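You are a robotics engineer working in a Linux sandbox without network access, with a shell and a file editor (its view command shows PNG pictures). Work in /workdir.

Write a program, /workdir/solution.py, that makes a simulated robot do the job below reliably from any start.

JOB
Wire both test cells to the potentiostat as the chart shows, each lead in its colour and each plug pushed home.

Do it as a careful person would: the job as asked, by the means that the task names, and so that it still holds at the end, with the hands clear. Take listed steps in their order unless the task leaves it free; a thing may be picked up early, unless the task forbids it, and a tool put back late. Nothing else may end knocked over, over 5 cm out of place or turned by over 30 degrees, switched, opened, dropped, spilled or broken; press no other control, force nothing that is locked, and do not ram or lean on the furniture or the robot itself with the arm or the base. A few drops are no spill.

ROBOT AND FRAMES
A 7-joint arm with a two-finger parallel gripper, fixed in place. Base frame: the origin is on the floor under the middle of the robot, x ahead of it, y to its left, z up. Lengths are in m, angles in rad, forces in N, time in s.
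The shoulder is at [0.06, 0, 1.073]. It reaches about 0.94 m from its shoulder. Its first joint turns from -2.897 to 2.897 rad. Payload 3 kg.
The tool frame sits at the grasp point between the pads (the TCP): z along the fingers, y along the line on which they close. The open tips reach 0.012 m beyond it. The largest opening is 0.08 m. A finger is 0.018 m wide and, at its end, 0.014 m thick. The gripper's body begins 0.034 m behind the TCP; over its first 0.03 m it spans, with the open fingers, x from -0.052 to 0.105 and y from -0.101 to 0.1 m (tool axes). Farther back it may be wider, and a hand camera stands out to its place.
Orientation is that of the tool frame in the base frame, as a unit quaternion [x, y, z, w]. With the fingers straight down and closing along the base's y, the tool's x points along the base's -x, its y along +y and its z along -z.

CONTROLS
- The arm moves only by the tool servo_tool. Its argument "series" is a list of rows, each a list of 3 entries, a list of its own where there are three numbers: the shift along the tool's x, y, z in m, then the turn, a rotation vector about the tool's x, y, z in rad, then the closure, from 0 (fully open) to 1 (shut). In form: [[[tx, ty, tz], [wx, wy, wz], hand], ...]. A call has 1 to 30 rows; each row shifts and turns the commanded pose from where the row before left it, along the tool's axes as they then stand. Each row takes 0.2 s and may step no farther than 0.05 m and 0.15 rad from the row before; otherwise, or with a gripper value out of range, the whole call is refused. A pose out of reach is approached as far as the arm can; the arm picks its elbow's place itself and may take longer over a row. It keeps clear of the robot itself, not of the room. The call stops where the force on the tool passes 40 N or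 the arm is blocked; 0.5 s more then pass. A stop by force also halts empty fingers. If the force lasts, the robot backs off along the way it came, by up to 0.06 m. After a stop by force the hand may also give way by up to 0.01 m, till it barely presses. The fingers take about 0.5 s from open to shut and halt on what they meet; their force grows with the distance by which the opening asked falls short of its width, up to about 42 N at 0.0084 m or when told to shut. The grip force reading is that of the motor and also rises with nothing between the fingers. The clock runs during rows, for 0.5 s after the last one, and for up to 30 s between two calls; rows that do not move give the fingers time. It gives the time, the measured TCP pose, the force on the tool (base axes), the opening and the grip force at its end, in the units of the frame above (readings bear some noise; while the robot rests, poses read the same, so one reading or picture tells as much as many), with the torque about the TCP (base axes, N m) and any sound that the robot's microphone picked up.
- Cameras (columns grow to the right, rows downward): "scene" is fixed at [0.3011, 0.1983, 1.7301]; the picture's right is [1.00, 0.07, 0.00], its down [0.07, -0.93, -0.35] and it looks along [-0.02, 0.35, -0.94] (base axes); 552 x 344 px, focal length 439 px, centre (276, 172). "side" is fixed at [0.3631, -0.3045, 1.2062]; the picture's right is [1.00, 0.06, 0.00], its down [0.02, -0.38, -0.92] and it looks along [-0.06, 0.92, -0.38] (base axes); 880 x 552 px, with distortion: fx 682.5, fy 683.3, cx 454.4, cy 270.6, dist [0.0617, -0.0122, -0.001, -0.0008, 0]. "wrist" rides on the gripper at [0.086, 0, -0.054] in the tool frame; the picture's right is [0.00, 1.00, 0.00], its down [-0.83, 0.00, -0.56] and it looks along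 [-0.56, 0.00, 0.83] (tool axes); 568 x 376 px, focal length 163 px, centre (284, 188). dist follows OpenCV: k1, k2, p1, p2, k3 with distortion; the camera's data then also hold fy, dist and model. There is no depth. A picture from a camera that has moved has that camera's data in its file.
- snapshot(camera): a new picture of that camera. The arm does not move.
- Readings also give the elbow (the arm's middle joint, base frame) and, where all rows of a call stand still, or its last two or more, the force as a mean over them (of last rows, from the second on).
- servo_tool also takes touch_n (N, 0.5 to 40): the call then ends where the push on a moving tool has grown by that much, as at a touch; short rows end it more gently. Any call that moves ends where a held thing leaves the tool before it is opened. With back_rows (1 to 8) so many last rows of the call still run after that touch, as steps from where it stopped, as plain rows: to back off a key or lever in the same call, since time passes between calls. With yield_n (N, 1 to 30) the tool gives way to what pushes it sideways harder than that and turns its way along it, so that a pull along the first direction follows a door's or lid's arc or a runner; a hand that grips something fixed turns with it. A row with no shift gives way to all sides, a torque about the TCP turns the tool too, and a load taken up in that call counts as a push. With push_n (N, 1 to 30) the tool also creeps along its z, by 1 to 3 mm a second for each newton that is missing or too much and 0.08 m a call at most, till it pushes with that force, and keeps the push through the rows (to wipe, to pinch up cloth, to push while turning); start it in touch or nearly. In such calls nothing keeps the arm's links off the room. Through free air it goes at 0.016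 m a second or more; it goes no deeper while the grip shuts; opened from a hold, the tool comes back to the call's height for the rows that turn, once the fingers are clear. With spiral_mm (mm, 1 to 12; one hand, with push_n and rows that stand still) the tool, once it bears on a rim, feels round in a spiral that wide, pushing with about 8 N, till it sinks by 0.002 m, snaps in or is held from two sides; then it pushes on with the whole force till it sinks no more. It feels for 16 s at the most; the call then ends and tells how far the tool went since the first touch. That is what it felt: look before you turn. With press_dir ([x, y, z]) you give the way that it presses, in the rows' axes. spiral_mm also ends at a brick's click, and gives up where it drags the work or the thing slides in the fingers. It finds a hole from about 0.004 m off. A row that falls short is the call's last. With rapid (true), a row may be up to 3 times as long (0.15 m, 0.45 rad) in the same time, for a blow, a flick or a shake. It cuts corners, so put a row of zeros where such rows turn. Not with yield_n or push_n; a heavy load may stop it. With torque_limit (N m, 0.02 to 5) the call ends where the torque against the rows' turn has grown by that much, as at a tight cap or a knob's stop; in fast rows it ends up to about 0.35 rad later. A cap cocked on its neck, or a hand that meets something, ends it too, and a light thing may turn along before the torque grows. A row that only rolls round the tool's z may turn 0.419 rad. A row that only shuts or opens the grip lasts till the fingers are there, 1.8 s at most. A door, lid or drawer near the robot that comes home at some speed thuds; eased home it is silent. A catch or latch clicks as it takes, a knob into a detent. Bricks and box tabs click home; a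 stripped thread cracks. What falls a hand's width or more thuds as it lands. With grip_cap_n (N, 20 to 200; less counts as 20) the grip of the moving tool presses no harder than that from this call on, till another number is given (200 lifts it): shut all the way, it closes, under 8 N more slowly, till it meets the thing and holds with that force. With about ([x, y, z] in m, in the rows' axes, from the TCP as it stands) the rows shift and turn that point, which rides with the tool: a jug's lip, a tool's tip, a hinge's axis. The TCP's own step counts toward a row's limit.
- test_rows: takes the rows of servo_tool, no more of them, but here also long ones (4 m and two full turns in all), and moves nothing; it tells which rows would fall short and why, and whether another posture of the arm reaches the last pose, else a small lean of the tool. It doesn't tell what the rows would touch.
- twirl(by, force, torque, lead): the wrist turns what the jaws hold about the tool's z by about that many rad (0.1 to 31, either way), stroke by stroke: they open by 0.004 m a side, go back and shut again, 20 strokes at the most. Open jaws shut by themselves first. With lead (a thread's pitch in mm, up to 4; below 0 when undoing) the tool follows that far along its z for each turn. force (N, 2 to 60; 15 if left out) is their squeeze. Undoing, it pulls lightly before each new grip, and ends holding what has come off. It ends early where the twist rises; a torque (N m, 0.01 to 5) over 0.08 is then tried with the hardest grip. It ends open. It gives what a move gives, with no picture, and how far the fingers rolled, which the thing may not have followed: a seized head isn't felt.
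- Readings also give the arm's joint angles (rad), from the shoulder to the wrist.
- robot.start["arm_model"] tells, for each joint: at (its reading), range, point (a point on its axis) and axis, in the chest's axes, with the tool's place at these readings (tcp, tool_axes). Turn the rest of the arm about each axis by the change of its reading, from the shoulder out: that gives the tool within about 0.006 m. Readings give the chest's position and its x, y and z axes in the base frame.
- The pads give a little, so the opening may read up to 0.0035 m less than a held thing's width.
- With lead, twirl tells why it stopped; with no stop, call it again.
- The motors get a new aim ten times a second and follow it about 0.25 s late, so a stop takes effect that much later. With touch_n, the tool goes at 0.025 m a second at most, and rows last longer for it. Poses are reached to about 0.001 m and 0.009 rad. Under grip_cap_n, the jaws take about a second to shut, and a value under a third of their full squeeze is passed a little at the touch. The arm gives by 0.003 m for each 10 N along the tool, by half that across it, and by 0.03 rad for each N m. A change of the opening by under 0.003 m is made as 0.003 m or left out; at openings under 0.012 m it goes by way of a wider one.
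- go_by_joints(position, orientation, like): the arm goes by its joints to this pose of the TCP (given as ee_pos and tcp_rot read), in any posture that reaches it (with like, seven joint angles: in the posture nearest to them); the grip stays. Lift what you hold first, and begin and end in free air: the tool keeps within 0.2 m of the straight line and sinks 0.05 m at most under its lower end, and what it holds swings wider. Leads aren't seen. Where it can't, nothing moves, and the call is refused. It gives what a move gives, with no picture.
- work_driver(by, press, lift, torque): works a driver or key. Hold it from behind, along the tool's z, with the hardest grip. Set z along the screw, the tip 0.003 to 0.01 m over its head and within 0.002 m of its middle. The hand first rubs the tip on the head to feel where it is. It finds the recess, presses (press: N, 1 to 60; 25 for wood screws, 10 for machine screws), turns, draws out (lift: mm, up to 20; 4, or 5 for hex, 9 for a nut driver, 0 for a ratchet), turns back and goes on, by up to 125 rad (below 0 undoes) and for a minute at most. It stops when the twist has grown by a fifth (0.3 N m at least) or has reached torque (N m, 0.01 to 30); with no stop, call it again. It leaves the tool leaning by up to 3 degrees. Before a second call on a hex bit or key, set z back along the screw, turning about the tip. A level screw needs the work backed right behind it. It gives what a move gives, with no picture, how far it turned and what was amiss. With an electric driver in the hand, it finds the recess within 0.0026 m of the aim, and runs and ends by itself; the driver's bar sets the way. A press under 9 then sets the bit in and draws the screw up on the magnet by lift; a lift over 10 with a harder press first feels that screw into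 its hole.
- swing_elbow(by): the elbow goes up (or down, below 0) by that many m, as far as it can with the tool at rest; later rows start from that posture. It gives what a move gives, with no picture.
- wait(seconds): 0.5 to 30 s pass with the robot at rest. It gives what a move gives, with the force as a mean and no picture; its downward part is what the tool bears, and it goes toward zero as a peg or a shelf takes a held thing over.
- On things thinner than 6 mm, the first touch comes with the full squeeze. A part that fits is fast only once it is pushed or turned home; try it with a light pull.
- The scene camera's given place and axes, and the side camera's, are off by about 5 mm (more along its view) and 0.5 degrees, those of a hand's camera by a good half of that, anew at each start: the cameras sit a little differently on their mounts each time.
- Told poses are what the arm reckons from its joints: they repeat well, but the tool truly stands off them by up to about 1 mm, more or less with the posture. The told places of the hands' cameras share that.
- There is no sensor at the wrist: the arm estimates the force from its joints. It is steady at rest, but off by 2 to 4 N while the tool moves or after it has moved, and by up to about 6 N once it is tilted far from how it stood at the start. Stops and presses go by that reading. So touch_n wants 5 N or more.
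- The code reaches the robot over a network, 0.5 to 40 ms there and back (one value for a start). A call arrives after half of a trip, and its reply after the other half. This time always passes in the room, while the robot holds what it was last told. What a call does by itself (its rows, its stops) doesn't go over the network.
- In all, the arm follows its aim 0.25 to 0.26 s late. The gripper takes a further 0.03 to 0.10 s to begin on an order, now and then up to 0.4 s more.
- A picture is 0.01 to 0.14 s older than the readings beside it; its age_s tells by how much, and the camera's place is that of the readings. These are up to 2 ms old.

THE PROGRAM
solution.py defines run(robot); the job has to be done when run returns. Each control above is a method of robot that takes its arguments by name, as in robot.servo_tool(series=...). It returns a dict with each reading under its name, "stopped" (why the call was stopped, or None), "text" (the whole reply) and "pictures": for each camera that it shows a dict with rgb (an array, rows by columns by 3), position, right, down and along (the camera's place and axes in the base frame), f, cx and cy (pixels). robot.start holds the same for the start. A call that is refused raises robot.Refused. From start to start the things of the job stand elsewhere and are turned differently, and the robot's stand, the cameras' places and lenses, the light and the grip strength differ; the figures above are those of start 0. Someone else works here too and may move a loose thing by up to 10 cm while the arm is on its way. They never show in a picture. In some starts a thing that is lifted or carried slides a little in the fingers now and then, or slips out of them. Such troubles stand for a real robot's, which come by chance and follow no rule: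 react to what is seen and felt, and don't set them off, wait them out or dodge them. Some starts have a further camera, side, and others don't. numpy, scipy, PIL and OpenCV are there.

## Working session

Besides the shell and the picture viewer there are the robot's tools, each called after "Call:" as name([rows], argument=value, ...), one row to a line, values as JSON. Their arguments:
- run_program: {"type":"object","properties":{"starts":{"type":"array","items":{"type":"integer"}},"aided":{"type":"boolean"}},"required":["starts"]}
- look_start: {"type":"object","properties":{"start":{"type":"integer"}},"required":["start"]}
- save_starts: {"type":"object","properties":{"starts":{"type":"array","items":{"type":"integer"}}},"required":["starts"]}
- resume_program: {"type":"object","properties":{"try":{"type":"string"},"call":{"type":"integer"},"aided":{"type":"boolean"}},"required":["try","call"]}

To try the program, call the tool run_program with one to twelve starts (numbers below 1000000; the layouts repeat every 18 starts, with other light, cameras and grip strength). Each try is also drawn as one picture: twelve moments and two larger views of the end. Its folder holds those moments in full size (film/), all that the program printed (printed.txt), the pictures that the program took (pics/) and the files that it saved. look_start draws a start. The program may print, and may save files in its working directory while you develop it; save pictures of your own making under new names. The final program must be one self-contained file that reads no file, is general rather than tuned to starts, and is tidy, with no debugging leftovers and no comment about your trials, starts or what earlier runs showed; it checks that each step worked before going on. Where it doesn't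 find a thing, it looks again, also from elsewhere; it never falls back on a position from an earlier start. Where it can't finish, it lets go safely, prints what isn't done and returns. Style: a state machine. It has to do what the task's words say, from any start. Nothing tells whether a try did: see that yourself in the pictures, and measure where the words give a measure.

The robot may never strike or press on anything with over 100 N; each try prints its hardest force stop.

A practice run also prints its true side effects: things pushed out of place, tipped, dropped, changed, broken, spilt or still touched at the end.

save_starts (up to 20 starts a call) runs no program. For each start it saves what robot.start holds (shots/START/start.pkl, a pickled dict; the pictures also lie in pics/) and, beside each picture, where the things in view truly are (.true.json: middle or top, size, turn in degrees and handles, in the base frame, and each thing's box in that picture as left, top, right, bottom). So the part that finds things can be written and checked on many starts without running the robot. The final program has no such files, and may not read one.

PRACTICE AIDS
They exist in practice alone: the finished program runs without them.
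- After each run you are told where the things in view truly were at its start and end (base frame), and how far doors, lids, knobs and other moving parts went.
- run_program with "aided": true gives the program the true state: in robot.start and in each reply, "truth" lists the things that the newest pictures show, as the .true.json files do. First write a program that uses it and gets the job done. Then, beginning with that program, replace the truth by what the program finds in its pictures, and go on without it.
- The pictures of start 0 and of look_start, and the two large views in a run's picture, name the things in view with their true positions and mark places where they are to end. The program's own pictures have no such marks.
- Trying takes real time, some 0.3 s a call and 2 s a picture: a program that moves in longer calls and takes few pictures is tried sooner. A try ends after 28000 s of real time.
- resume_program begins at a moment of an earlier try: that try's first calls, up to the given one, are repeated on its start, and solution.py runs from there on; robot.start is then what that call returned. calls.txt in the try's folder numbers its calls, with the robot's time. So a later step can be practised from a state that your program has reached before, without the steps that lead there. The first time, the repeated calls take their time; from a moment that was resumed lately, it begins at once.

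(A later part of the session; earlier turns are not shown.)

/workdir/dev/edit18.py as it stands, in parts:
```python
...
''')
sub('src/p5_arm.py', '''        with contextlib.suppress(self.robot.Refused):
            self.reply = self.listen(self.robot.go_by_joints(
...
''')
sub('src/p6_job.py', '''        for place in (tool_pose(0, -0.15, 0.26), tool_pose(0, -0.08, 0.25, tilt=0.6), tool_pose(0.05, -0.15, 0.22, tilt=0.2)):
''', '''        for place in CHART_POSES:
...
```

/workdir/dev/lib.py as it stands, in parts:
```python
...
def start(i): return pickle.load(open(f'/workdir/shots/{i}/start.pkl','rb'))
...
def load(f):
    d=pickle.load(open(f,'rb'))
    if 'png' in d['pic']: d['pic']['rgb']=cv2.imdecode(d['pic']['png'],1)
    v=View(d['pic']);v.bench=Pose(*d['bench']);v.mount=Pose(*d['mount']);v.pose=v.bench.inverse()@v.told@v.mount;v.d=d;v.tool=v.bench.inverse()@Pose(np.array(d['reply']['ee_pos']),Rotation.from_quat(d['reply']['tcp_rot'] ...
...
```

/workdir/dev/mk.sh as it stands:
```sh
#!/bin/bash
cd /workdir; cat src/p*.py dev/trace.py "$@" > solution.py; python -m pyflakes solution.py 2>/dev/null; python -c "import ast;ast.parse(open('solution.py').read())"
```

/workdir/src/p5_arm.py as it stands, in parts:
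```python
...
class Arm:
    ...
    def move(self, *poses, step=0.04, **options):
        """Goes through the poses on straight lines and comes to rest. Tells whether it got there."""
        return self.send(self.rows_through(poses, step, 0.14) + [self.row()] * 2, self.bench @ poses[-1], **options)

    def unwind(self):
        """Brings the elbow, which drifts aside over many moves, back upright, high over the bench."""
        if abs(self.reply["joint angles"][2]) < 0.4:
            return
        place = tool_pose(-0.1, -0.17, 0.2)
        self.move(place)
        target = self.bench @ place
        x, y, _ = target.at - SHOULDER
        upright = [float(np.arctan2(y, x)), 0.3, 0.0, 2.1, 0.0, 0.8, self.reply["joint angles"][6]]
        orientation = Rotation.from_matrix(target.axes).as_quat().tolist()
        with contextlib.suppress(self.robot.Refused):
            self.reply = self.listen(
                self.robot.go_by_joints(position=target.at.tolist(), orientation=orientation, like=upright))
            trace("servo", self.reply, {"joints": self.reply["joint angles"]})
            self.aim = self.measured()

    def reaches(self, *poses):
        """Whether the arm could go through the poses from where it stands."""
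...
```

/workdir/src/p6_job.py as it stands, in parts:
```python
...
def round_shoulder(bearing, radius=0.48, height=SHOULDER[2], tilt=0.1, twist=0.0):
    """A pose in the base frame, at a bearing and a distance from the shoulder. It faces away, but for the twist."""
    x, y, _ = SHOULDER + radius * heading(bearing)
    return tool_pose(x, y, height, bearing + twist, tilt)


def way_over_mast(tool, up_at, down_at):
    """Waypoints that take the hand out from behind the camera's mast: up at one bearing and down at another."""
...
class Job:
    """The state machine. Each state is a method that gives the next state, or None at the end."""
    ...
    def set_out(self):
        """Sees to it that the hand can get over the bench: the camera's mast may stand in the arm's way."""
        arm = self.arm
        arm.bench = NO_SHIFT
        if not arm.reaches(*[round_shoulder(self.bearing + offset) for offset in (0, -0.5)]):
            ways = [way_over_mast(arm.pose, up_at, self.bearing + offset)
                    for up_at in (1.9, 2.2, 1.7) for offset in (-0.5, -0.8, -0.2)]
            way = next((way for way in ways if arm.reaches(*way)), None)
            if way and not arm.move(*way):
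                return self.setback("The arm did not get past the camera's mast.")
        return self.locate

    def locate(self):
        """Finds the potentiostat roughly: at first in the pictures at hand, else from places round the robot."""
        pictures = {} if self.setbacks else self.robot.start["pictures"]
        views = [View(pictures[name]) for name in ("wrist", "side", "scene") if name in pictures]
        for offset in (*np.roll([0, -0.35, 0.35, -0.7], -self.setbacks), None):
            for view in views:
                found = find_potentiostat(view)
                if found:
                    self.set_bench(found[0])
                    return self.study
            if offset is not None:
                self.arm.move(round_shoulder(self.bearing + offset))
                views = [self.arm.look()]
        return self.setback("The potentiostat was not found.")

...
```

Call:
run_program(starts=[434,439,606,431,432,433], aided=true)

```text
start 434: the program ran to its end; ended at 1001 s after 420 calls; force stops 1, the hardest at 40 N; side effects: none; picture: runs/043_start434/film.png
truly, at the start (base frame, m): green lead middle [0.107, 0.601, 0.739]; green plug middle [0.191, 0.673, 0.743], turned -66.0 degrees; green plug middle [0.218, 0.62, 0.743], turned -66.0 degrees; blue lead middle [0.272, 0.508, 0.739]; blue plug middle [0.293, 0.617, 0.743], turned -25.0 degrees; blue plug middle [0.342, 0.595, 0.743], turned -26.0 degrees; red lead middle [0.098, 0.671, 0.74]; red plug middle [0.135, 0.777, 0.743], turned -35.0 degrees; red plug middle [0.184, 0.742, 0.743], turned -36.0 degrees; green lead middle [0.364, 0.266, 0.739]; green plug middle [0.447, 0.342, 0.743], turned -63.0 degrees; green plug middle [0.474, 0.289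, 0.743], turned -63.0 degrees; blue lead middle [0.318, 0.452, 0.74]; blue plug middle [0.416, 0.505, 0.743], turned -75.0 degrees; blue plug middle [0.426, 0.465, 0.743], turned -70.0 degrees; red lead middle [0.475, 0.319, 0.745]
truly, at the end (base frame, m): green lead middle [0.107, 0.601, 0.739]; green plug middle [0.191, 0.673, 0.743], turned -66.0 degrees; green plug middle [0.218, 0.62, 0.743], turned -66.0 degrees; blue lead middle [0.272, 0.508, 0.739]; blue plug middle [0.293, 0.617, 0.743], turned -25.0 degrees; blue plug middle [0.342, 0.595, 0.743], turned -26.0 degrees; red lead middle [0.098, 0.671, 0.74]; red plug middle [0.135, 0.777, 0.743], turned -35.0 degrees; red plug middle [0.184, 0.742, 0.743], turned -36.0 degrees; green lead middle [0.364, 0.266, 0.739]; green plug middle [0.447, 0.342, 0.743], turned -63.0 degrees; green plug middle [0.474, 0.289, 0.743], turned -63.0 degrees; blue lead middle [0.318, 0.452, 0.74]; blue plug middle [0.416, 0.505, 0.743], turned -75.0 degrees; blue plug middle [0.426, 0.465, 0.743], turned -70.0 degrees; red lead middle [0.475, 0.319, 0.745]
(0.0, 0.0005, 0.25) ......................
(0.0, 0.00025, 0.25) ........X.............
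(0.012, 0.0005, 0.25) ......................
(0.012, 0.00025, 0.25) ......................
(0.0, 0.0005, 0.0) ......................

start 439: the program ran to its end; ended at 1016 s after 415 calls; force stops 0; side effects: none; picture: runs/043_start439/film.png
truly, at the start (base frame, m): green lead middle [0.402, 0.435, 0.739]; green plug middle [0.497, 0.496, 0.743], turned -73.0 degrees; green plug middle [0.514, 0.438, 0.743], turned -73.0 degrees; blue lead middle [0.496, 0.387, 0.739]; blue plug middle [0.61, 0.403, 0.743], turned -104.0 degrees; blue plug middle [0.595, 0.345, 0.743], turned -104.0 degrees; red lead middle [0.458, 0.639, 0.739]; red plug middle [0.569, 0.658, 0.743], turned -96.0 degrees; red plug middle [0.563, 0.598, 0.743], turned -96.0 degrees; green lead middle [0.443, -0.016, 0.739]; green plug middle [0.546, 0.028, 0.743], turned -83.0 degrees; green plug middle [0.553, -0.032, 0.743], turned -83.0 degrees; blue lead middle [0.452, 0.206, 0.739]; blue plug middle [0.547, 0.266, 0.743], turned -73.0 degrees; blue plug middle [0.564, 0.209, 0.743], turned -73.0 degrees; red lead middle [0.506, 0.121, 0.739]
truly, at the end (base frame, m): green lead middle [0.402, 0.435, 0.739]; green plug middle [0.497, 0.496, 0.743], turned -73.0 degrees; green plug middle [0.514, 0.438, 0.743], turned -73.0 degrees; blue lead middle [0.496, 0.387, 0.739]; blue plug middle [0.61, 0.403, 0.743], turned -104.0 degrees; blue plug middle [0.595, 0.345, 0.743], turned -104.0 degrees; red lead middle [0.458, 0.639, 0.739]; red plug middle [0.569, 0.658, 0.743], turned -96.0 degrees; red plug middle [0.563, 0.598, 0.743], turned -96.0 degrees; green lead middle [0.443, -0.016, 0.739]; green plug middle [0.546, 0.028, 0.743], turned -83.0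 degrees; green plug middle [0.553, -0.032, 0.743], turned -83.0 degrees; blue lead middle [0.452, 0.206, 0.739]; blue plug middle [0.547, 0.266, 0.743], turned -73.0 degrees; blue plug middle [0.564, 0.209, 0.743], turned -73.0 degrees; red lead middle [0.506, 0.121, 0.739]
(0.0, 0.0005, 0.25) ......................
(0.0, 0.00025, 0.25) ?.................?...
(0.012, 0.0005, 0.25) ......................
(0.012, 0.00025, 0.25) .......?..?.....?..?..
(0.0, 0.0005, 0.0) ......................

start 606: the program ran to its end; ended at 817 s after 384 calls; force stops 0; side effects: none; picture: runs/043_start606/film.png
truly, at the start (base frame, m): green lead middle [0.375, 0.466, 0.739]; green plug middle [0.494, 0.473, 0.743], turned -97.0 degrees; green plug middle [0.468, 0.428, 0.743], turned -93.0 degrees; blue lead middle [0.444, 0.341, 0.739]; blue plug middle [0.556, 0.345, 0.743], turned -104.0 degrees; blue plug middle [0.543, 0.286, 0.743], turned -104.0 degrees; red lead middle [0.41, 0.634, 0.739]; red plug middle [0.519, 0.61, 0.743], turned -118.0 degrees; red plug middle [0.492, 0.556, 0.743], turned -118.0 degrees; green lead middle [0.368, 0.035, 0.739]; green plug middle [0.477, 0.01, 0.743], turned -119.0 degrees; green plug middle [0.448, -0.042, 0.743], turned -119.0 degrees; blue lead middle [0.393, 0.2, 0.739]; blue plug middle [0.499, 0.237, 0.743], turned -86.0 degrees; blue plug middle [0.503, 0.177, 0.743], turned -86.0 degrees; red lead middle [0.454, 0.048, 0.745]
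truly, at the end (base frame, m): green lead middle [0.375, 0.466, 0.739]; green plug middle [0.494, 0.473, 0.743], turned -97.0 degrees; green plug middle [0.468, 0.428, 0.743], turned -93.0 degrees; blue lead middle [0.444, 0.341, 0.739]; blue plug middle [0.556, 0.345, 0.743], turned -104.0 degrees; blue plug middle [0.543, 0.286, 0.743], turned -104.0 degrees; red lead middle [0.41, 0.634, 0.739]; red plug middle [0.519, 0.61, 0.743], turned -118.0 degrees; red plug middle [0.492, 0.556, 0.743], turned -118.0 degrees; green lead middle [0.368, 0.035, 0.739]; green plug middle [0.477, 0.01, 0.743], turned -119.0 degrees; green plug middle [0.448, -0.042, 0.743], turned -119.0 degrees; blue lead middle [0.393, 0.2, 0.739]; blue plug middle [0.499, 0.237, 0.743], turned -86.0 degrees; blue plug middle [0.503, 0.177, 0.743], turned -86.0 degrees; red lead middle [0.454, 0.048, 0.745]
(0.0, 0.0005, 0.25) ......................
(0.0, 0.00025, 0.25) ......................
(0.012, 0.0005, 0.25) ......................
(0.012, 0.00025, 0.25) ......................
(0.0, 0.0005, 0.0) ......................

start 431: the program ran to its end; ended at 894 s after 389 calls; force stops 1, the hardest at 40 N; side effects: none; picture: runs/043_start431/film.png
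truly, at the start (base frame, m): green lead middle [-0.047, 0.545, 0.739]; green plug middle [0.045, 0.609, 0.743], turned -71.0 degrees; green plug middle [0.064, 0.552, 0.743], turned -71.0 degrees; blue lead middle [0.101, 0.502, 0.739]; blue plug middle [0.173, 0.588, 0.743], turned -56.0 degrees; blue plug middle [0.207, 0.539, 0.743], turned -56.0 degrees; red lead middle [-0.097, 0.715, 0.739]; red plug middle [-0.006, 0.781, 0.743], turned -70.0 degrees; red plug middle [0.015, 0.724, 0.743], turned -70.0 degrees; green lead middle [0.358, 0.247, 0.739]; green plug middle [0.396, 0.352, 0.743], turned -36.0 degrees; green plug middle [0.445, 0.317, 0.743], turned -36.0 degrees; blue lead middle [0.24, 0.407, 0.739]; blue plug middle [0.257, 0.517, 0.743], turned -27.0 degrees; blue plug middle [0.312, 0.493, 0.743], turned -24.0 degrees; red lead middle [0.227, 0.353, 0.74]
truly, at the end (base frame, m): green lead middle [-0.047, 0.545, 0.739]; green plug middle [0.045, 0.609, 0.743], turned -71.0 degrees; green plug middle [0.064, 0.552, 0.743], turned -71.0 degrees; blue lead middle [0.101, 0.502, 0.739]; blue plug middle [0.173, 0.588, 0.743], turned -56.0 degrees; blue plug middle [0.207, 0.539, 0.743], turned -56.0 degrees; red lead middle [-0.097, 0.715, 0.739]; red plug middle [-0.006, 0.781, 0.743], turned -70.0 degrees; red plug middle [0.015, 0.724, 0.743], turned -70.0 degrees; green lead middle [0.358, 0.247, 0.739]; green plug middle [0.396, 0.352, 0.743], turned -36.0 degrees; green plug middle [0.445, 0.317, 0.743], turned -36.0 degrees; blue lead middle [0.24, 0.407, 0.739]; blue plug middle [0.257, 0.517, 0.743], turned -27.0 degrees; blue plug middle [0.312, 0.493, 0.743], turned -24.0 degrees; red lead middle [0.227, 0.353, 0.74]
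(0.0, 0.0005, 0.25) ..X...................
(0.0, 0.00025, 0.25) ......................
(0.012, 0.0005, 0.25) ......................
(0.012, 0.00025, 0.25) ......................
(0.0, 0.0005, 0.0) ......................

start 432: the program ran to its end; ended at 936 s after 397 calls; force stops 2, the hardest at 40 N; side effects: none; picture: runs/043_start432/film.png
truly, at the start (base frame, m): green lead middle [0.17, 0.591, 0.739]; green plug middle [0.222, 0.69, 0.743], turned -44.0 degrees; green plug middle [0.266, 0.648, 0.743], turned -44.0 degrees; blue lead middle [0.232, 0.507, 0.739]; blue plug middle [0.308, 0.59, 0.743], turned -58.0 degrees; blue plug middle [0.34, 0.539, 0.743], turned -58.0 degrees; red lead middle [0.015, 0.69, 0.739]; red plug middle [0.091, 0.773, 0.743], turned -58.0 degrees; red plug middle [0.123, 0.722, 0.743], turned -58.0 degrees; green lead middle [0.495, 0.292, 0.739]; green plug middle [0.57, 0.375, 0.743], turned -58.0 degrees; green plug middle [0.602, 0.324, 0.743], turned -58.0 degrees; blue lead middle [0.38, 0.4, 0.739]; blue plug middle [0.395, 0.511, 0.743], turned -23.0 degrees; blue plug middle [0.45, 0.488, 0.743], turned -23.0 degrees; red lead middle [0.374, 0.261, 0.739]
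truly, at the end (base frame, m): green lead middle [0.17, 0.591, 0.739]; green plug middle [0.222, 0.69, 0.743], turned -44.0 degrees; green plug middle [0.266, 0.648, 0.743], turned -44.0 degrees; blue lead middle [0.232, 0.507, 0.739]; blue plug middle [0.308, 0.59, 0.743], turned -58.0 degrees; blue plug middle [0.34, 0.539, 0.743], turned -58.0 degrees; red lead middle [0.015, 0.69, 0.739]; red plug middle [0.091, 0.773, 0.743], turned -58.0 degrees; red plug middle [0.123, 0.722, 0.743], turned -58.0 degrees; green lead middle [0.495, 0.292, 0.739]; green plug middle [0.57, 0.375, 0.743], turned -58.0 degrees; green plug middle [0.602, 0.324, 0.743], turned -58.0 degrees; blue lead middle [0.38, 0.4, 0.739]; blue plug middle [0.395, 0.511, 0.743], turned -23.0 degrees; blue plug middle [0.45, 0.488, 0.743], turned -23.0 degrees; red lead middle [0.374, 0.261, 0.739]
(0.0, 0.0005, 0.25) ......................
(0.0, 0.00025, 0.25) .X....................
(0.012, 0.0005, 0.25) ......X...............
(0.012, 0.00025, 0.25) ......................
(0.0, 0.0005, 0.0) ......................

start 433: the program ran to its end; ended at 837 s after 386 calls; force stops 2, the hardest at 40 N; side effects: none; picture: runs/043_start433/film.png
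truly, at the start (base frame, m): green lead middle [0.323, 0.482, 0.739]; green plug middle [0.37, 0.584, 0.743], turned -41.0 degrees; green plug middle [0.416, 0.545, 0.743], turned -41.0 degrees; blue lead middle [0.381, 0.368, 0.739]; blue plug middle [0.452, 0.456, 0.743], turned -55.0 degrees; blue plug middle [0.486, 0.407, 0.743], turned -55.0 degrees; red lead middle [0.194, 0.575, 0.739]; red plug middle [0.245, 0.675, 0.743], turned -42.0 degrees; red plug middle [0.289, 0.635, 0.743], turned -42.0 degrees; green lead middle [0.693, 0.094, 0.739]; green plug middle [0.735, 0.198, 0.743], turned -38.0 degrees; green plug middle [0.783, 0.161, 0.743], turned -38.0 degrees; blue lead middle [0.445, 0.276, 0.739]; blue plug middle [0.507, 0.369, 0.743], turned -50.0 degrees; blue plug middle [0.546, 0.323, 0.743], turned -50.0 degrees; red lead middle [0.566, 0.236, 0.739]
truly, at the end (base frame, m): green lead middle [0.323, 0.482, 0.739]; green plug middle [0.37, 0.584, 0.743], turned -41.0 degrees; green plug middle [0.416, 0.545, 0.743], turned -41.0 degrees; blue lead middle [0.381, 0.368, 0.739]; blue plug middle [0.452, 0.456, 0.743], turned -55.0 degrees; blue plug middle [0.486, 0.407, 0.743], turned -55.0 degrees; red lead middle [0.194, 0.575, 0.739]; red plug middle [0.245, 0.675, 0.743], turned -42.0 degrees; red plug middle [0.289, 0.635, 0.743], turned -42.0 degrees; green lead middle [0.693, 0.094, 0.739]; green plug middle [0.735, 0.198, 0.743], turned -38.0 degrees; green plug middle [0.783, 0.161, 0.743], turned -38.0 degrees; blue lead middle [0.445, 0.276, 0.739]; blue plug middle [0.507, 0.369, 0.743], turned -50.0 degrees; blue plug middle [0.546, 0.323, 0.743], turned -50.0 degrees; red lead middle [0.566, 0.236, 0.739]
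(0.0, 0.0005, 0.25) .X....................
(0.0, 0.00025, 0.25) ......................
(0.012, 0.0005, 0.25) ..X...................
(0.012, 0.00025, 0.25) ......................
(0.0, 0.0005, 0.0) ......................
```

```bash
cd /workdir; cp dev/final_038.py solution.py
```

```text
(no output)
```

Call:
save_starts(starts=[700,701,702,703,704,705,706,707,708,709,710,711,712,713,714,715,716,717,718,719])

```text
shots/700: start.pkl, pics/000_scene.true.json, pics/000_wrist.true.json, pics/000_side.true.json
shots/701: start.pkl, pics/000_scene.true.json, pics/000_wrist.true.json, pics/000_side.true.json
shots/702: start.pkl, pics/000_scene.true.json, pics/000_wrist.true.json, pics/000_side.true.json
shots/703: start.pkl, pics/000_scene.true.json, pics/000_wrist.true.json, pics/000_side.true.json
shots/704: start.pkl, pics/000_scene.true.json, pics/000_wrist.true.json, pics/000_side.true.json
shots/705: start.pkl, pics/000_scene.true.json, pics/000_wrist.true.json, pics/000_side.true.json
shots/706: start.pkl, pics/000_scene.true.json, pics/000_wrist.true.json, pics/000_side.true.json
shots/707: start.pkl, pics/000_scene.true.json, pics/000_wrist.true.json, pics/000_side.true.json
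shots/708: start.pkl, pics/000_scene.true.json, pics/000_wrist.true.json, pics/000_side.true.json
shots/709: start.pkl, pics/000_scene.true.json, pics/000_wrist.true.json, pics/000_side.true.json
shots/710: start.pkl, pics/000_scene.true.json, pics/000_wrist.true.json, pics/000_side.true.json
shots/711: start.pkl, pics/000_scene.true.json, pics/000_wrist.true.json, pics/000_side.true.json
shots/712: start.pkl, pics/000_scene.true.json, pics/000_wrist.true.json, pics/000_side.true.json
shots/713: start.pkl, pics/000_scene.true.json, pics/000_wrist.true.json, pics/000_side.true.json
shots/714: start.pkl, pics/000_scene.true.json, pics/000_wrist.true.json, pics/000_side.true.json
shots/715: start.pkl, pics/000_scene.true.json, pics/000_wrist.true.json, pics/000_side.true.json
shots/716: start.pkl, pics/000_scene.true.json, pics/000_wrist.true.json, pics/000_side.true.json
shots/717: start.pkl, pics/000_scene.true.json, pics/000_wrist.true.json, pics/000_side.true.json
shots/718: start.pkl, pics/000_scene.true.json, pics/000_wrist.true.json, pics/000_side.true.json
shots/719: start.pkl, pics/000_scene.true.json, pics/000_wrist.true.json, pics/000_side.true.json
```

```bash
cd /workdir; python - <<'EOF'
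import json, glob, numpy as np
for p in sorted(glob.glob('runs/*/pics/000_wrist.json')):
    c=json.load(open(p)); 
    x,y,z=c['position']; a=np.array(c['along']); 
    tcp=np.array([x,y])+0.086*a[:2]/np.linalg.norm(a[:2])
    b=np.arctan2(-(tcp[0]-0.06),tcp[1])
    if b>0.35 or b<-2.1: print(p.split('/')[1], int(p.split('/')[1].split('start')[1])%18, tcp.round(3), round(b,2))
EOF
```

```text
014_start10 10 [-0.189  0.46 ] 0.5
014_start13 13 [-0.178  0.452] 0.48
014_start9 9 [ 0.351 -0.42 ] -2.54
018_start207 9 [ 0.407 -0.248] -2.19
018_start208 10 [-0.113  0.45 ] 0.37
019_start1234 10 [-0.124  0.469] 0.37
019_start215 17 [-0.187  0.375] 0.58
019_start7771 13 [-0.137  0.515] 0.36
021_start215 17 [-0.187  0.375] 0.58
025_start215 17 [-0.187  0.375] 0.58
025_start317 11 [-0.141  0.362] 0.51
026_start215 17 [-0.187  0.375] 0.58
026_start317 11 [-0.141  0.362] 0.51
028_start215 17 [-0.187  0.375] 0.58
028_start317 11 [-0.141  0.362] 0.51
029_start215 17 [-0.187  0.375] 0.58
029_start317 11 [-0.141  0.362] 0.51
029_start357 15 [-0.139  0.542] 0.35
030_start215 17 [-0.187  0.375] 0.58
030_start317 11 [-0.141  0.362] 0.51
030_start405 9 [ 0.352 -0.221] -2.22
030_start409 13 [-0.173  0.368] 0.56
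031_start409 13 [-0.173  0.368] 0.56
032_start409 13 [-0.173  0.368] 0.56
034_start409 13 [-0.173  0.368] 0.56
034_start423 9 [ 0.364 -0.243] -2.24
035_start436 4 [-0.127  0.44 ] 0.4
038_start603 9 [ 0.37  -0.313] -2.36
038_start604 10 [-0.16  0.36] 0.55
```

```bash
cd /workdir; python - <<'EOF'
import re
p='src/p5_arm.py'; s=open(p).read()
s=s.replace('''    def unwind(self):''','''    def feel_along(self, way):
        """Goes slowly through the poses, and back again if it touches something. Tells whether it got through."""
        passed = [self.pose]
        for pose in way:
            if not self.move(pose, touch_n=12):
                self.move(*passed[::-1])
                return False
            passed.append(pose)
        return True

    def unwind(self):''')
open(p,'w').write(s)
p='src/p6_job.py'; s=open(p).read()
old=s[s.index("        if not arm.reaches(*[round_shoulder(self.bearing + offset) for offset in (0, -0.5)]):"):s.index("    def locate(self):")]
new='''        over_bench = [round_shoulder(self.bearing + offset) for offset in (0, -0.5)]
        if not arm.reaches(*over_bench):
            for up_at, down_at in zip((1.9, 2.2, 1.7) * 4, (0.1, -0.2, -0.5, -0.8) * 3):
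                way = way_over_mast(arm.pose, up_at, down_at)
                if arm.reaches(*way, *over_bench) and arm.feel_along(way):
                    break
        return self.locate

'''
s=s.replace(old,new)
open(p,'w').write(s)
print([n for n in range(720,1000) if n%18 in (10,11,13,17)][:60])
EOF
```

```text
[730, 731, 733, 737, 748, 749, 751, 755, 766, 767, 769, 773, 784, 785, 787, 791, 802, 803, 805, 809, 820, 821, 823, 827, 838, 839, 841, 845, 856, 857, 859, 863, 874, 875, 877, 881, 892, 893, 895, 899, 910, 911, 913, 917, 928, 929, 931, 935, 946, 947, 949, 953, 964, 965, 967, 971, 982, 983, 985, 989]
```

Call:
save_starts(starts=[730,731,733,737,748,749,751,755,766,767,769,773,784,785,787,791,802,803,805,809])

```text
shots/730: start.pkl, pics/000_scene.true.json, pics/000_wrist.true.json, pics/000_side.true.json
shots/731: start.pkl, pics/000_scene.true.json, pics/000_wrist.true.json, pics/000_side.true.json
shots/733: start.pkl, pics/000_scene.true.json, pics/000_wrist.true.json, pics/000_side.true.json
shots/737: start.pkl, pics/000_scene.true.json, pics/000_wrist.true.json, pics/000_side.true.json
shots/748: start.pkl, pics/000_scene.true.json, pics/000_wrist.true.json, pics/000_side.true.json
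shots/749: start.pkl, pics/000_scene.true.json, pics/000_wrist.true.json, pics/000_side.true.json
shots/751: start.pkl, pics/000_scene.true.json, pics/000_wrist.true.json, pics/000_side.true.json
shots/755: start.pkl, pics/000_scene.true.json, pics/000_wrist.true.json, pics/000_side.true.json
shots/766: start.pkl, pics/000_scene.true.json, pics/000_wrist.true.json, pics/000_side.true.json
shots/767: start.pkl, pics/000_scene.true.json, pics/000_wrist.true.json, pics/000_side.true.json
shots/769: start.pkl, pics/000_scene.true.json, pics/000_wrist.true.json, pics/000_side.true.json
shots/773: start.pkl, pics/000_scene.true.json, pics/000_wrist.true.json, pics/000_side.true.json
shots/784: start.pkl, pics/000_scene.true.json, pics/000_wrist.true.json, pics/000_side.true.json
shots/785: start.pkl, pics/000_scene.true.json, pics/000_wrist.true.json, pics/000_side.true.json
shots/787: start.pkl, pics/000_scene.true.json, pics/000_wrist.true.json, pics/000_side.true.json
shots/791: start.pkl, pics/000_scene.true.json, pics/000_wrist.true.json, pics/000_side.true.json
shots/802: start.pkl, pics/000_scene.true.json, pics/000_wrist.true.json, pics/000_side.true.json
shots/803: start.pkl, pics/000_scene.true.json, pics/000_wrist.true.json, pics/000_side.true.json
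shots/805: start.pkl, pics/000_scene.true.json, pics/000_wrist.true.json, pics/000_side.true.json
shots/809: start.pkl, pics/000_scene.true.json, pics/000_wrist.true.json, pics/000_side.true.json
```

Call:
save_starts(starts=[820,821,823,827,838,839,841,845,856,857,859,863,874,875,877,881,892,893,895,899])

```text
shots/820: start.pkl, pics/000_scene.true.json, pics/000_wrist.true.json, pics/000_side.true.json
shots/821: start.pkl, pics/000_scene.true.json, pics/000_wrist.true.json, pics/000_side.true.json
shots/823: start.pkl, pics/000_scene.true.json, pics/000_wrist.true.json, pics/000_side.true.json
shots/827: start.pkl, pics/000_scene.true.json, pics/000_wrist.true.json, pics/000_side.true.json
shots/838: start.pkl, pics/000_scene.true.json, pics/000_wrist.true.json, pics/000_side.true.json
shots/839: start.pkl, pics/000_scene.true.json, pics/000_wrist.true.json, pics/000_side.true.json
shots/841: start.pkl, pics/000_scene.true.json, pics/000_wrist.true.json, pics/000_side.true.json
shots/845: start.pkl, pics/000_scene.true.json, pics/000_wrist.true.json, pics/000_side.true.json
shots/856: start.pkl, pics/000_scene.true.json, pics/000_wrist.true.json, pics/000_side.true.json
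shots/857: start.pkl, pics/000_scene.true.json, pics/000_wrist.true.json, pics/000_side.true.json
shots/859: start.pkl, pics/000_scene.true.json, pics/000_wrist.true.json, pics/000_side.true.json
shots/863: start.pkl, pics/000_scene.true.json, pics/000_wrist.true.json, pics/000_side.true.json
shots/874: start.pkl, pics/000_scene.true.json, pics/000_wrist.true.json, pics/000_side.true.json
shots/875: start.pkl, pics/000_scene.true.json, pics/000_wrist.true.json, pics/000_side.true.json
shots/877: start.pkl, pics/000_scene.true.json, pics/000_wrist.true.json, pics/000_side.true.json
shots/881: start.pkl, pics/000_scene.true.json, pics/000_wrist.true.json, pics/000_side.true.json
shots/892: start.pkl, pics/000_scene.true.json, pics/000_wrist.true.json, pics/000_side.true.json
shots/893: start.pkl, pics/000_scene.true.json, pics/000_wrist.true.json, pics/000_side.true.json
shots/895: start.pkl, pics/000_scene.true.json, pics/000_wrist.true.json, pics/000_side.true.json
shots/899: start.pkl, pics/000_scene.true.json, pics/000_wrist.true.json, pics/000_side.true.json
```

Call:
save_starts(starts=[910,911,913,917,928,929,931,935,946,947,949,953,964,965,967,971,982,983,985,989])

```text
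shots/910: start.pkl, pics/000_scene.true.json, pics/000_wrist.true.json, pics/000_side.true.json
shots/911: start.pkl, pics/000_scene.true.json, pics/000_wrist.true.json, pics/000_side.true.json
shots/913: start.pkl, pics/000_scene.true.json, pics/000_wrist.true.json, pics/000_side.true.json
shots/917: start.pkl, pics/000_scene.true.json, pics/000_wrist.true.json, pics/000_side.true.json
shots/928: start.pkl, pics/000_scene.true.json, pics/000_wrist.true.json, pics/000_side.true.json
shots/929: start.pkl, pics/000_scene.true.json, pics/000_wrist.true.json, pics/000_side.true.json
shots/931: start.pkl, pics/000_scene.true.json, pics/000_wrist.true.json, pics/000_side.true.json
shots/935: start.pkl, pics/000_scene.true.json, pics/000_wrist.true.json, pics/000_side.true.json
shots/946: start.pkl, pics/000_scene.true.json, pics/000_wrist.true.json, pics/000_side.true.json
shots/947: start.pkl, pics/000_scene.true.json, pics/000_wrist.true.json, pics/000_side.true.json
shots/949: start.pkl, pics/000_scene.true.json, pics/000_wrist.true.json, pics/000_side.true.json
shots/953: start.pkl, pics/000_scene.true.json, pics/000_wrist.true.json, pics/000_side.true.json
shots/964: start.pkl, pics/000_scene.true.json, pics/000_wrist.true.json, pics/000_side.true.json
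shots/965: start.pkl, pics/000_scene.true.json, pics/000_wrist.true.json, pics/000_side.true.json
shots/967: start.pkl, pics/000_scene.true.json, pics/000_wrist.true.json, pics/000_side.true.json
shots/971: start.pkl, pics/000_scene.true.json, pics/000_wrist.true.json, pics/000_side.true.json
shots/982: start.pkl, pics/000_scene.true.json, pics/000_wrist.true.json, pics/000_side.true.json
shots/983: start.pkl, pics/000_scene.true.json, pics/000_wrist.true.json, pics/000_side.true.json
shots/985: start.pkl, pics/000_scene.true.json, pics/000_wrist.true.json, pics/000_side.true.json
shots/989: start.pkl, pics/000_scene.true.json, pics/000_wrist.true.json, pics/000_side.true.json
```

```bash
cd /workdir; python - <<'EOF'
import pickle, glob, numpy as np
for p in sorted(glob.glob('shots/*/start.pkl'), key=lambda p:int(p.split('/')[1])):
    n=int(p.split('/')[1])
    s=pickle.load(open(p,'rb')); x,y,z=s['ee_pos']
    b=np.arctan2(-(x-0.06),y)
    if b>0.38 or b<-2.3: print(n,n%18,s['ee_pos'],round(b,2),s['joint angles'])
EOF
```

```text
9 9 [0.351, -0.4194, 1.0225] -2.54 [-0.935, -0.054, -0.028, 2.265, -0.002, 0.93, -0.963]
10 10 [-0.188, 0.4588, 1.0439] 0.5 [1.789, -0.051, 0.274, 2.201, 0.016, 0.99, 2.054]
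13 13 [-0.1776, 0.451, 1.0736] 0.48 [2.042, -0.112, 0.012, 2.194, 0.002, 1.059, 2.056]
215 17 [-0.1873, 0.3742, 1.093] 0.58 [1.061, -0.586, 0.96, 2.327, 0.503, 1.223, 1.747]
317 11 [-0.142, 0.3617, 1.1189] 0.51 [0.97, -0.778, 0.897, 2.36, 0.593, 1.374, 1.567]
319 13 [-0.1553, 0.4596, 1.081] 0.44 [1.517, -0.141, 0.475, 2.189, 0.073, 1.08, 1.953]
339 15 [-0.1642, 0.4468, 1.0981] 0.47 [1.965, -0.164, 0.066, 2.185, 0.012, 1.119, 2.028]
351 9 [0.2612, -0.3736, 1.1187] -2.65 [-1.047, -0.41, -0.028, 2.372, -0.012, 1.18, -1.068]
713 11 [-0.1662, 0.4554, 1.0144] 0.46 [1.473, -0.056, 0.555, 2.281, 0.038, 0.909, 2.007]
751 13 [-0.1643, 0.3462, 1.0438] 0.57 [0.983, -0.794, 1.047, 2.492, 0.719, 1.22, 1.573]
769 13 [-0.1872, 0.3652, 1.0845] 0.6 [0.925, -0.757, 1.054, 2.344, 0.668, 1.304, 1.625]
802 10 [-0.1294, 0.4674, 1.031] 0.38 [1.436, -0.094, 0.511, 2.274, 0.056, 0.949, 1.915]
827 17 [-0.1996, 0.4695, 1.03] 0.51 [2.058, 0.01, 0.017, 2.168, 0.002, 0.963, 2.072]
863 17 [-0.1671, 0.4575, 1.0294] 0.46 [1.545, -0.07, 0.48, 2.255, 0.04, 0.948, 2.002]
893 11 [-0.1281, 0.3545, 1.0703] 0.49 [1.004, -0.771, 0.923, 2.489, 0.625, 1.253, 1.539]
935 17 [-0.1841, 0.3665, 1.0172] 0.59 [0.929, -0.648, 1.159, 2.456, 0.675, 1.089, 1.642]
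953 17 [-0.1404, 0.3505, 1.0822] 0.52 [1.049, -0.757, 0.897, 2.463, 0.599, 1.271, 1.588]
971 17 [-0.1726, 0.3534, 1.0619] 0.58 [0.99, -0.754, 1.025, 2.436, 0.668, 1.241, 1.616]
```

```bash
cd /workdir; cat > dev/probe.py <<'EOF'

def _stop(self):
    print('studied at', self.arm.reply['time_s'], self.arm.reply['joint angles'])
Job.survey = _stop
EOF
dev/mk.sh dev/probe.py
```

```text
(no output)
```

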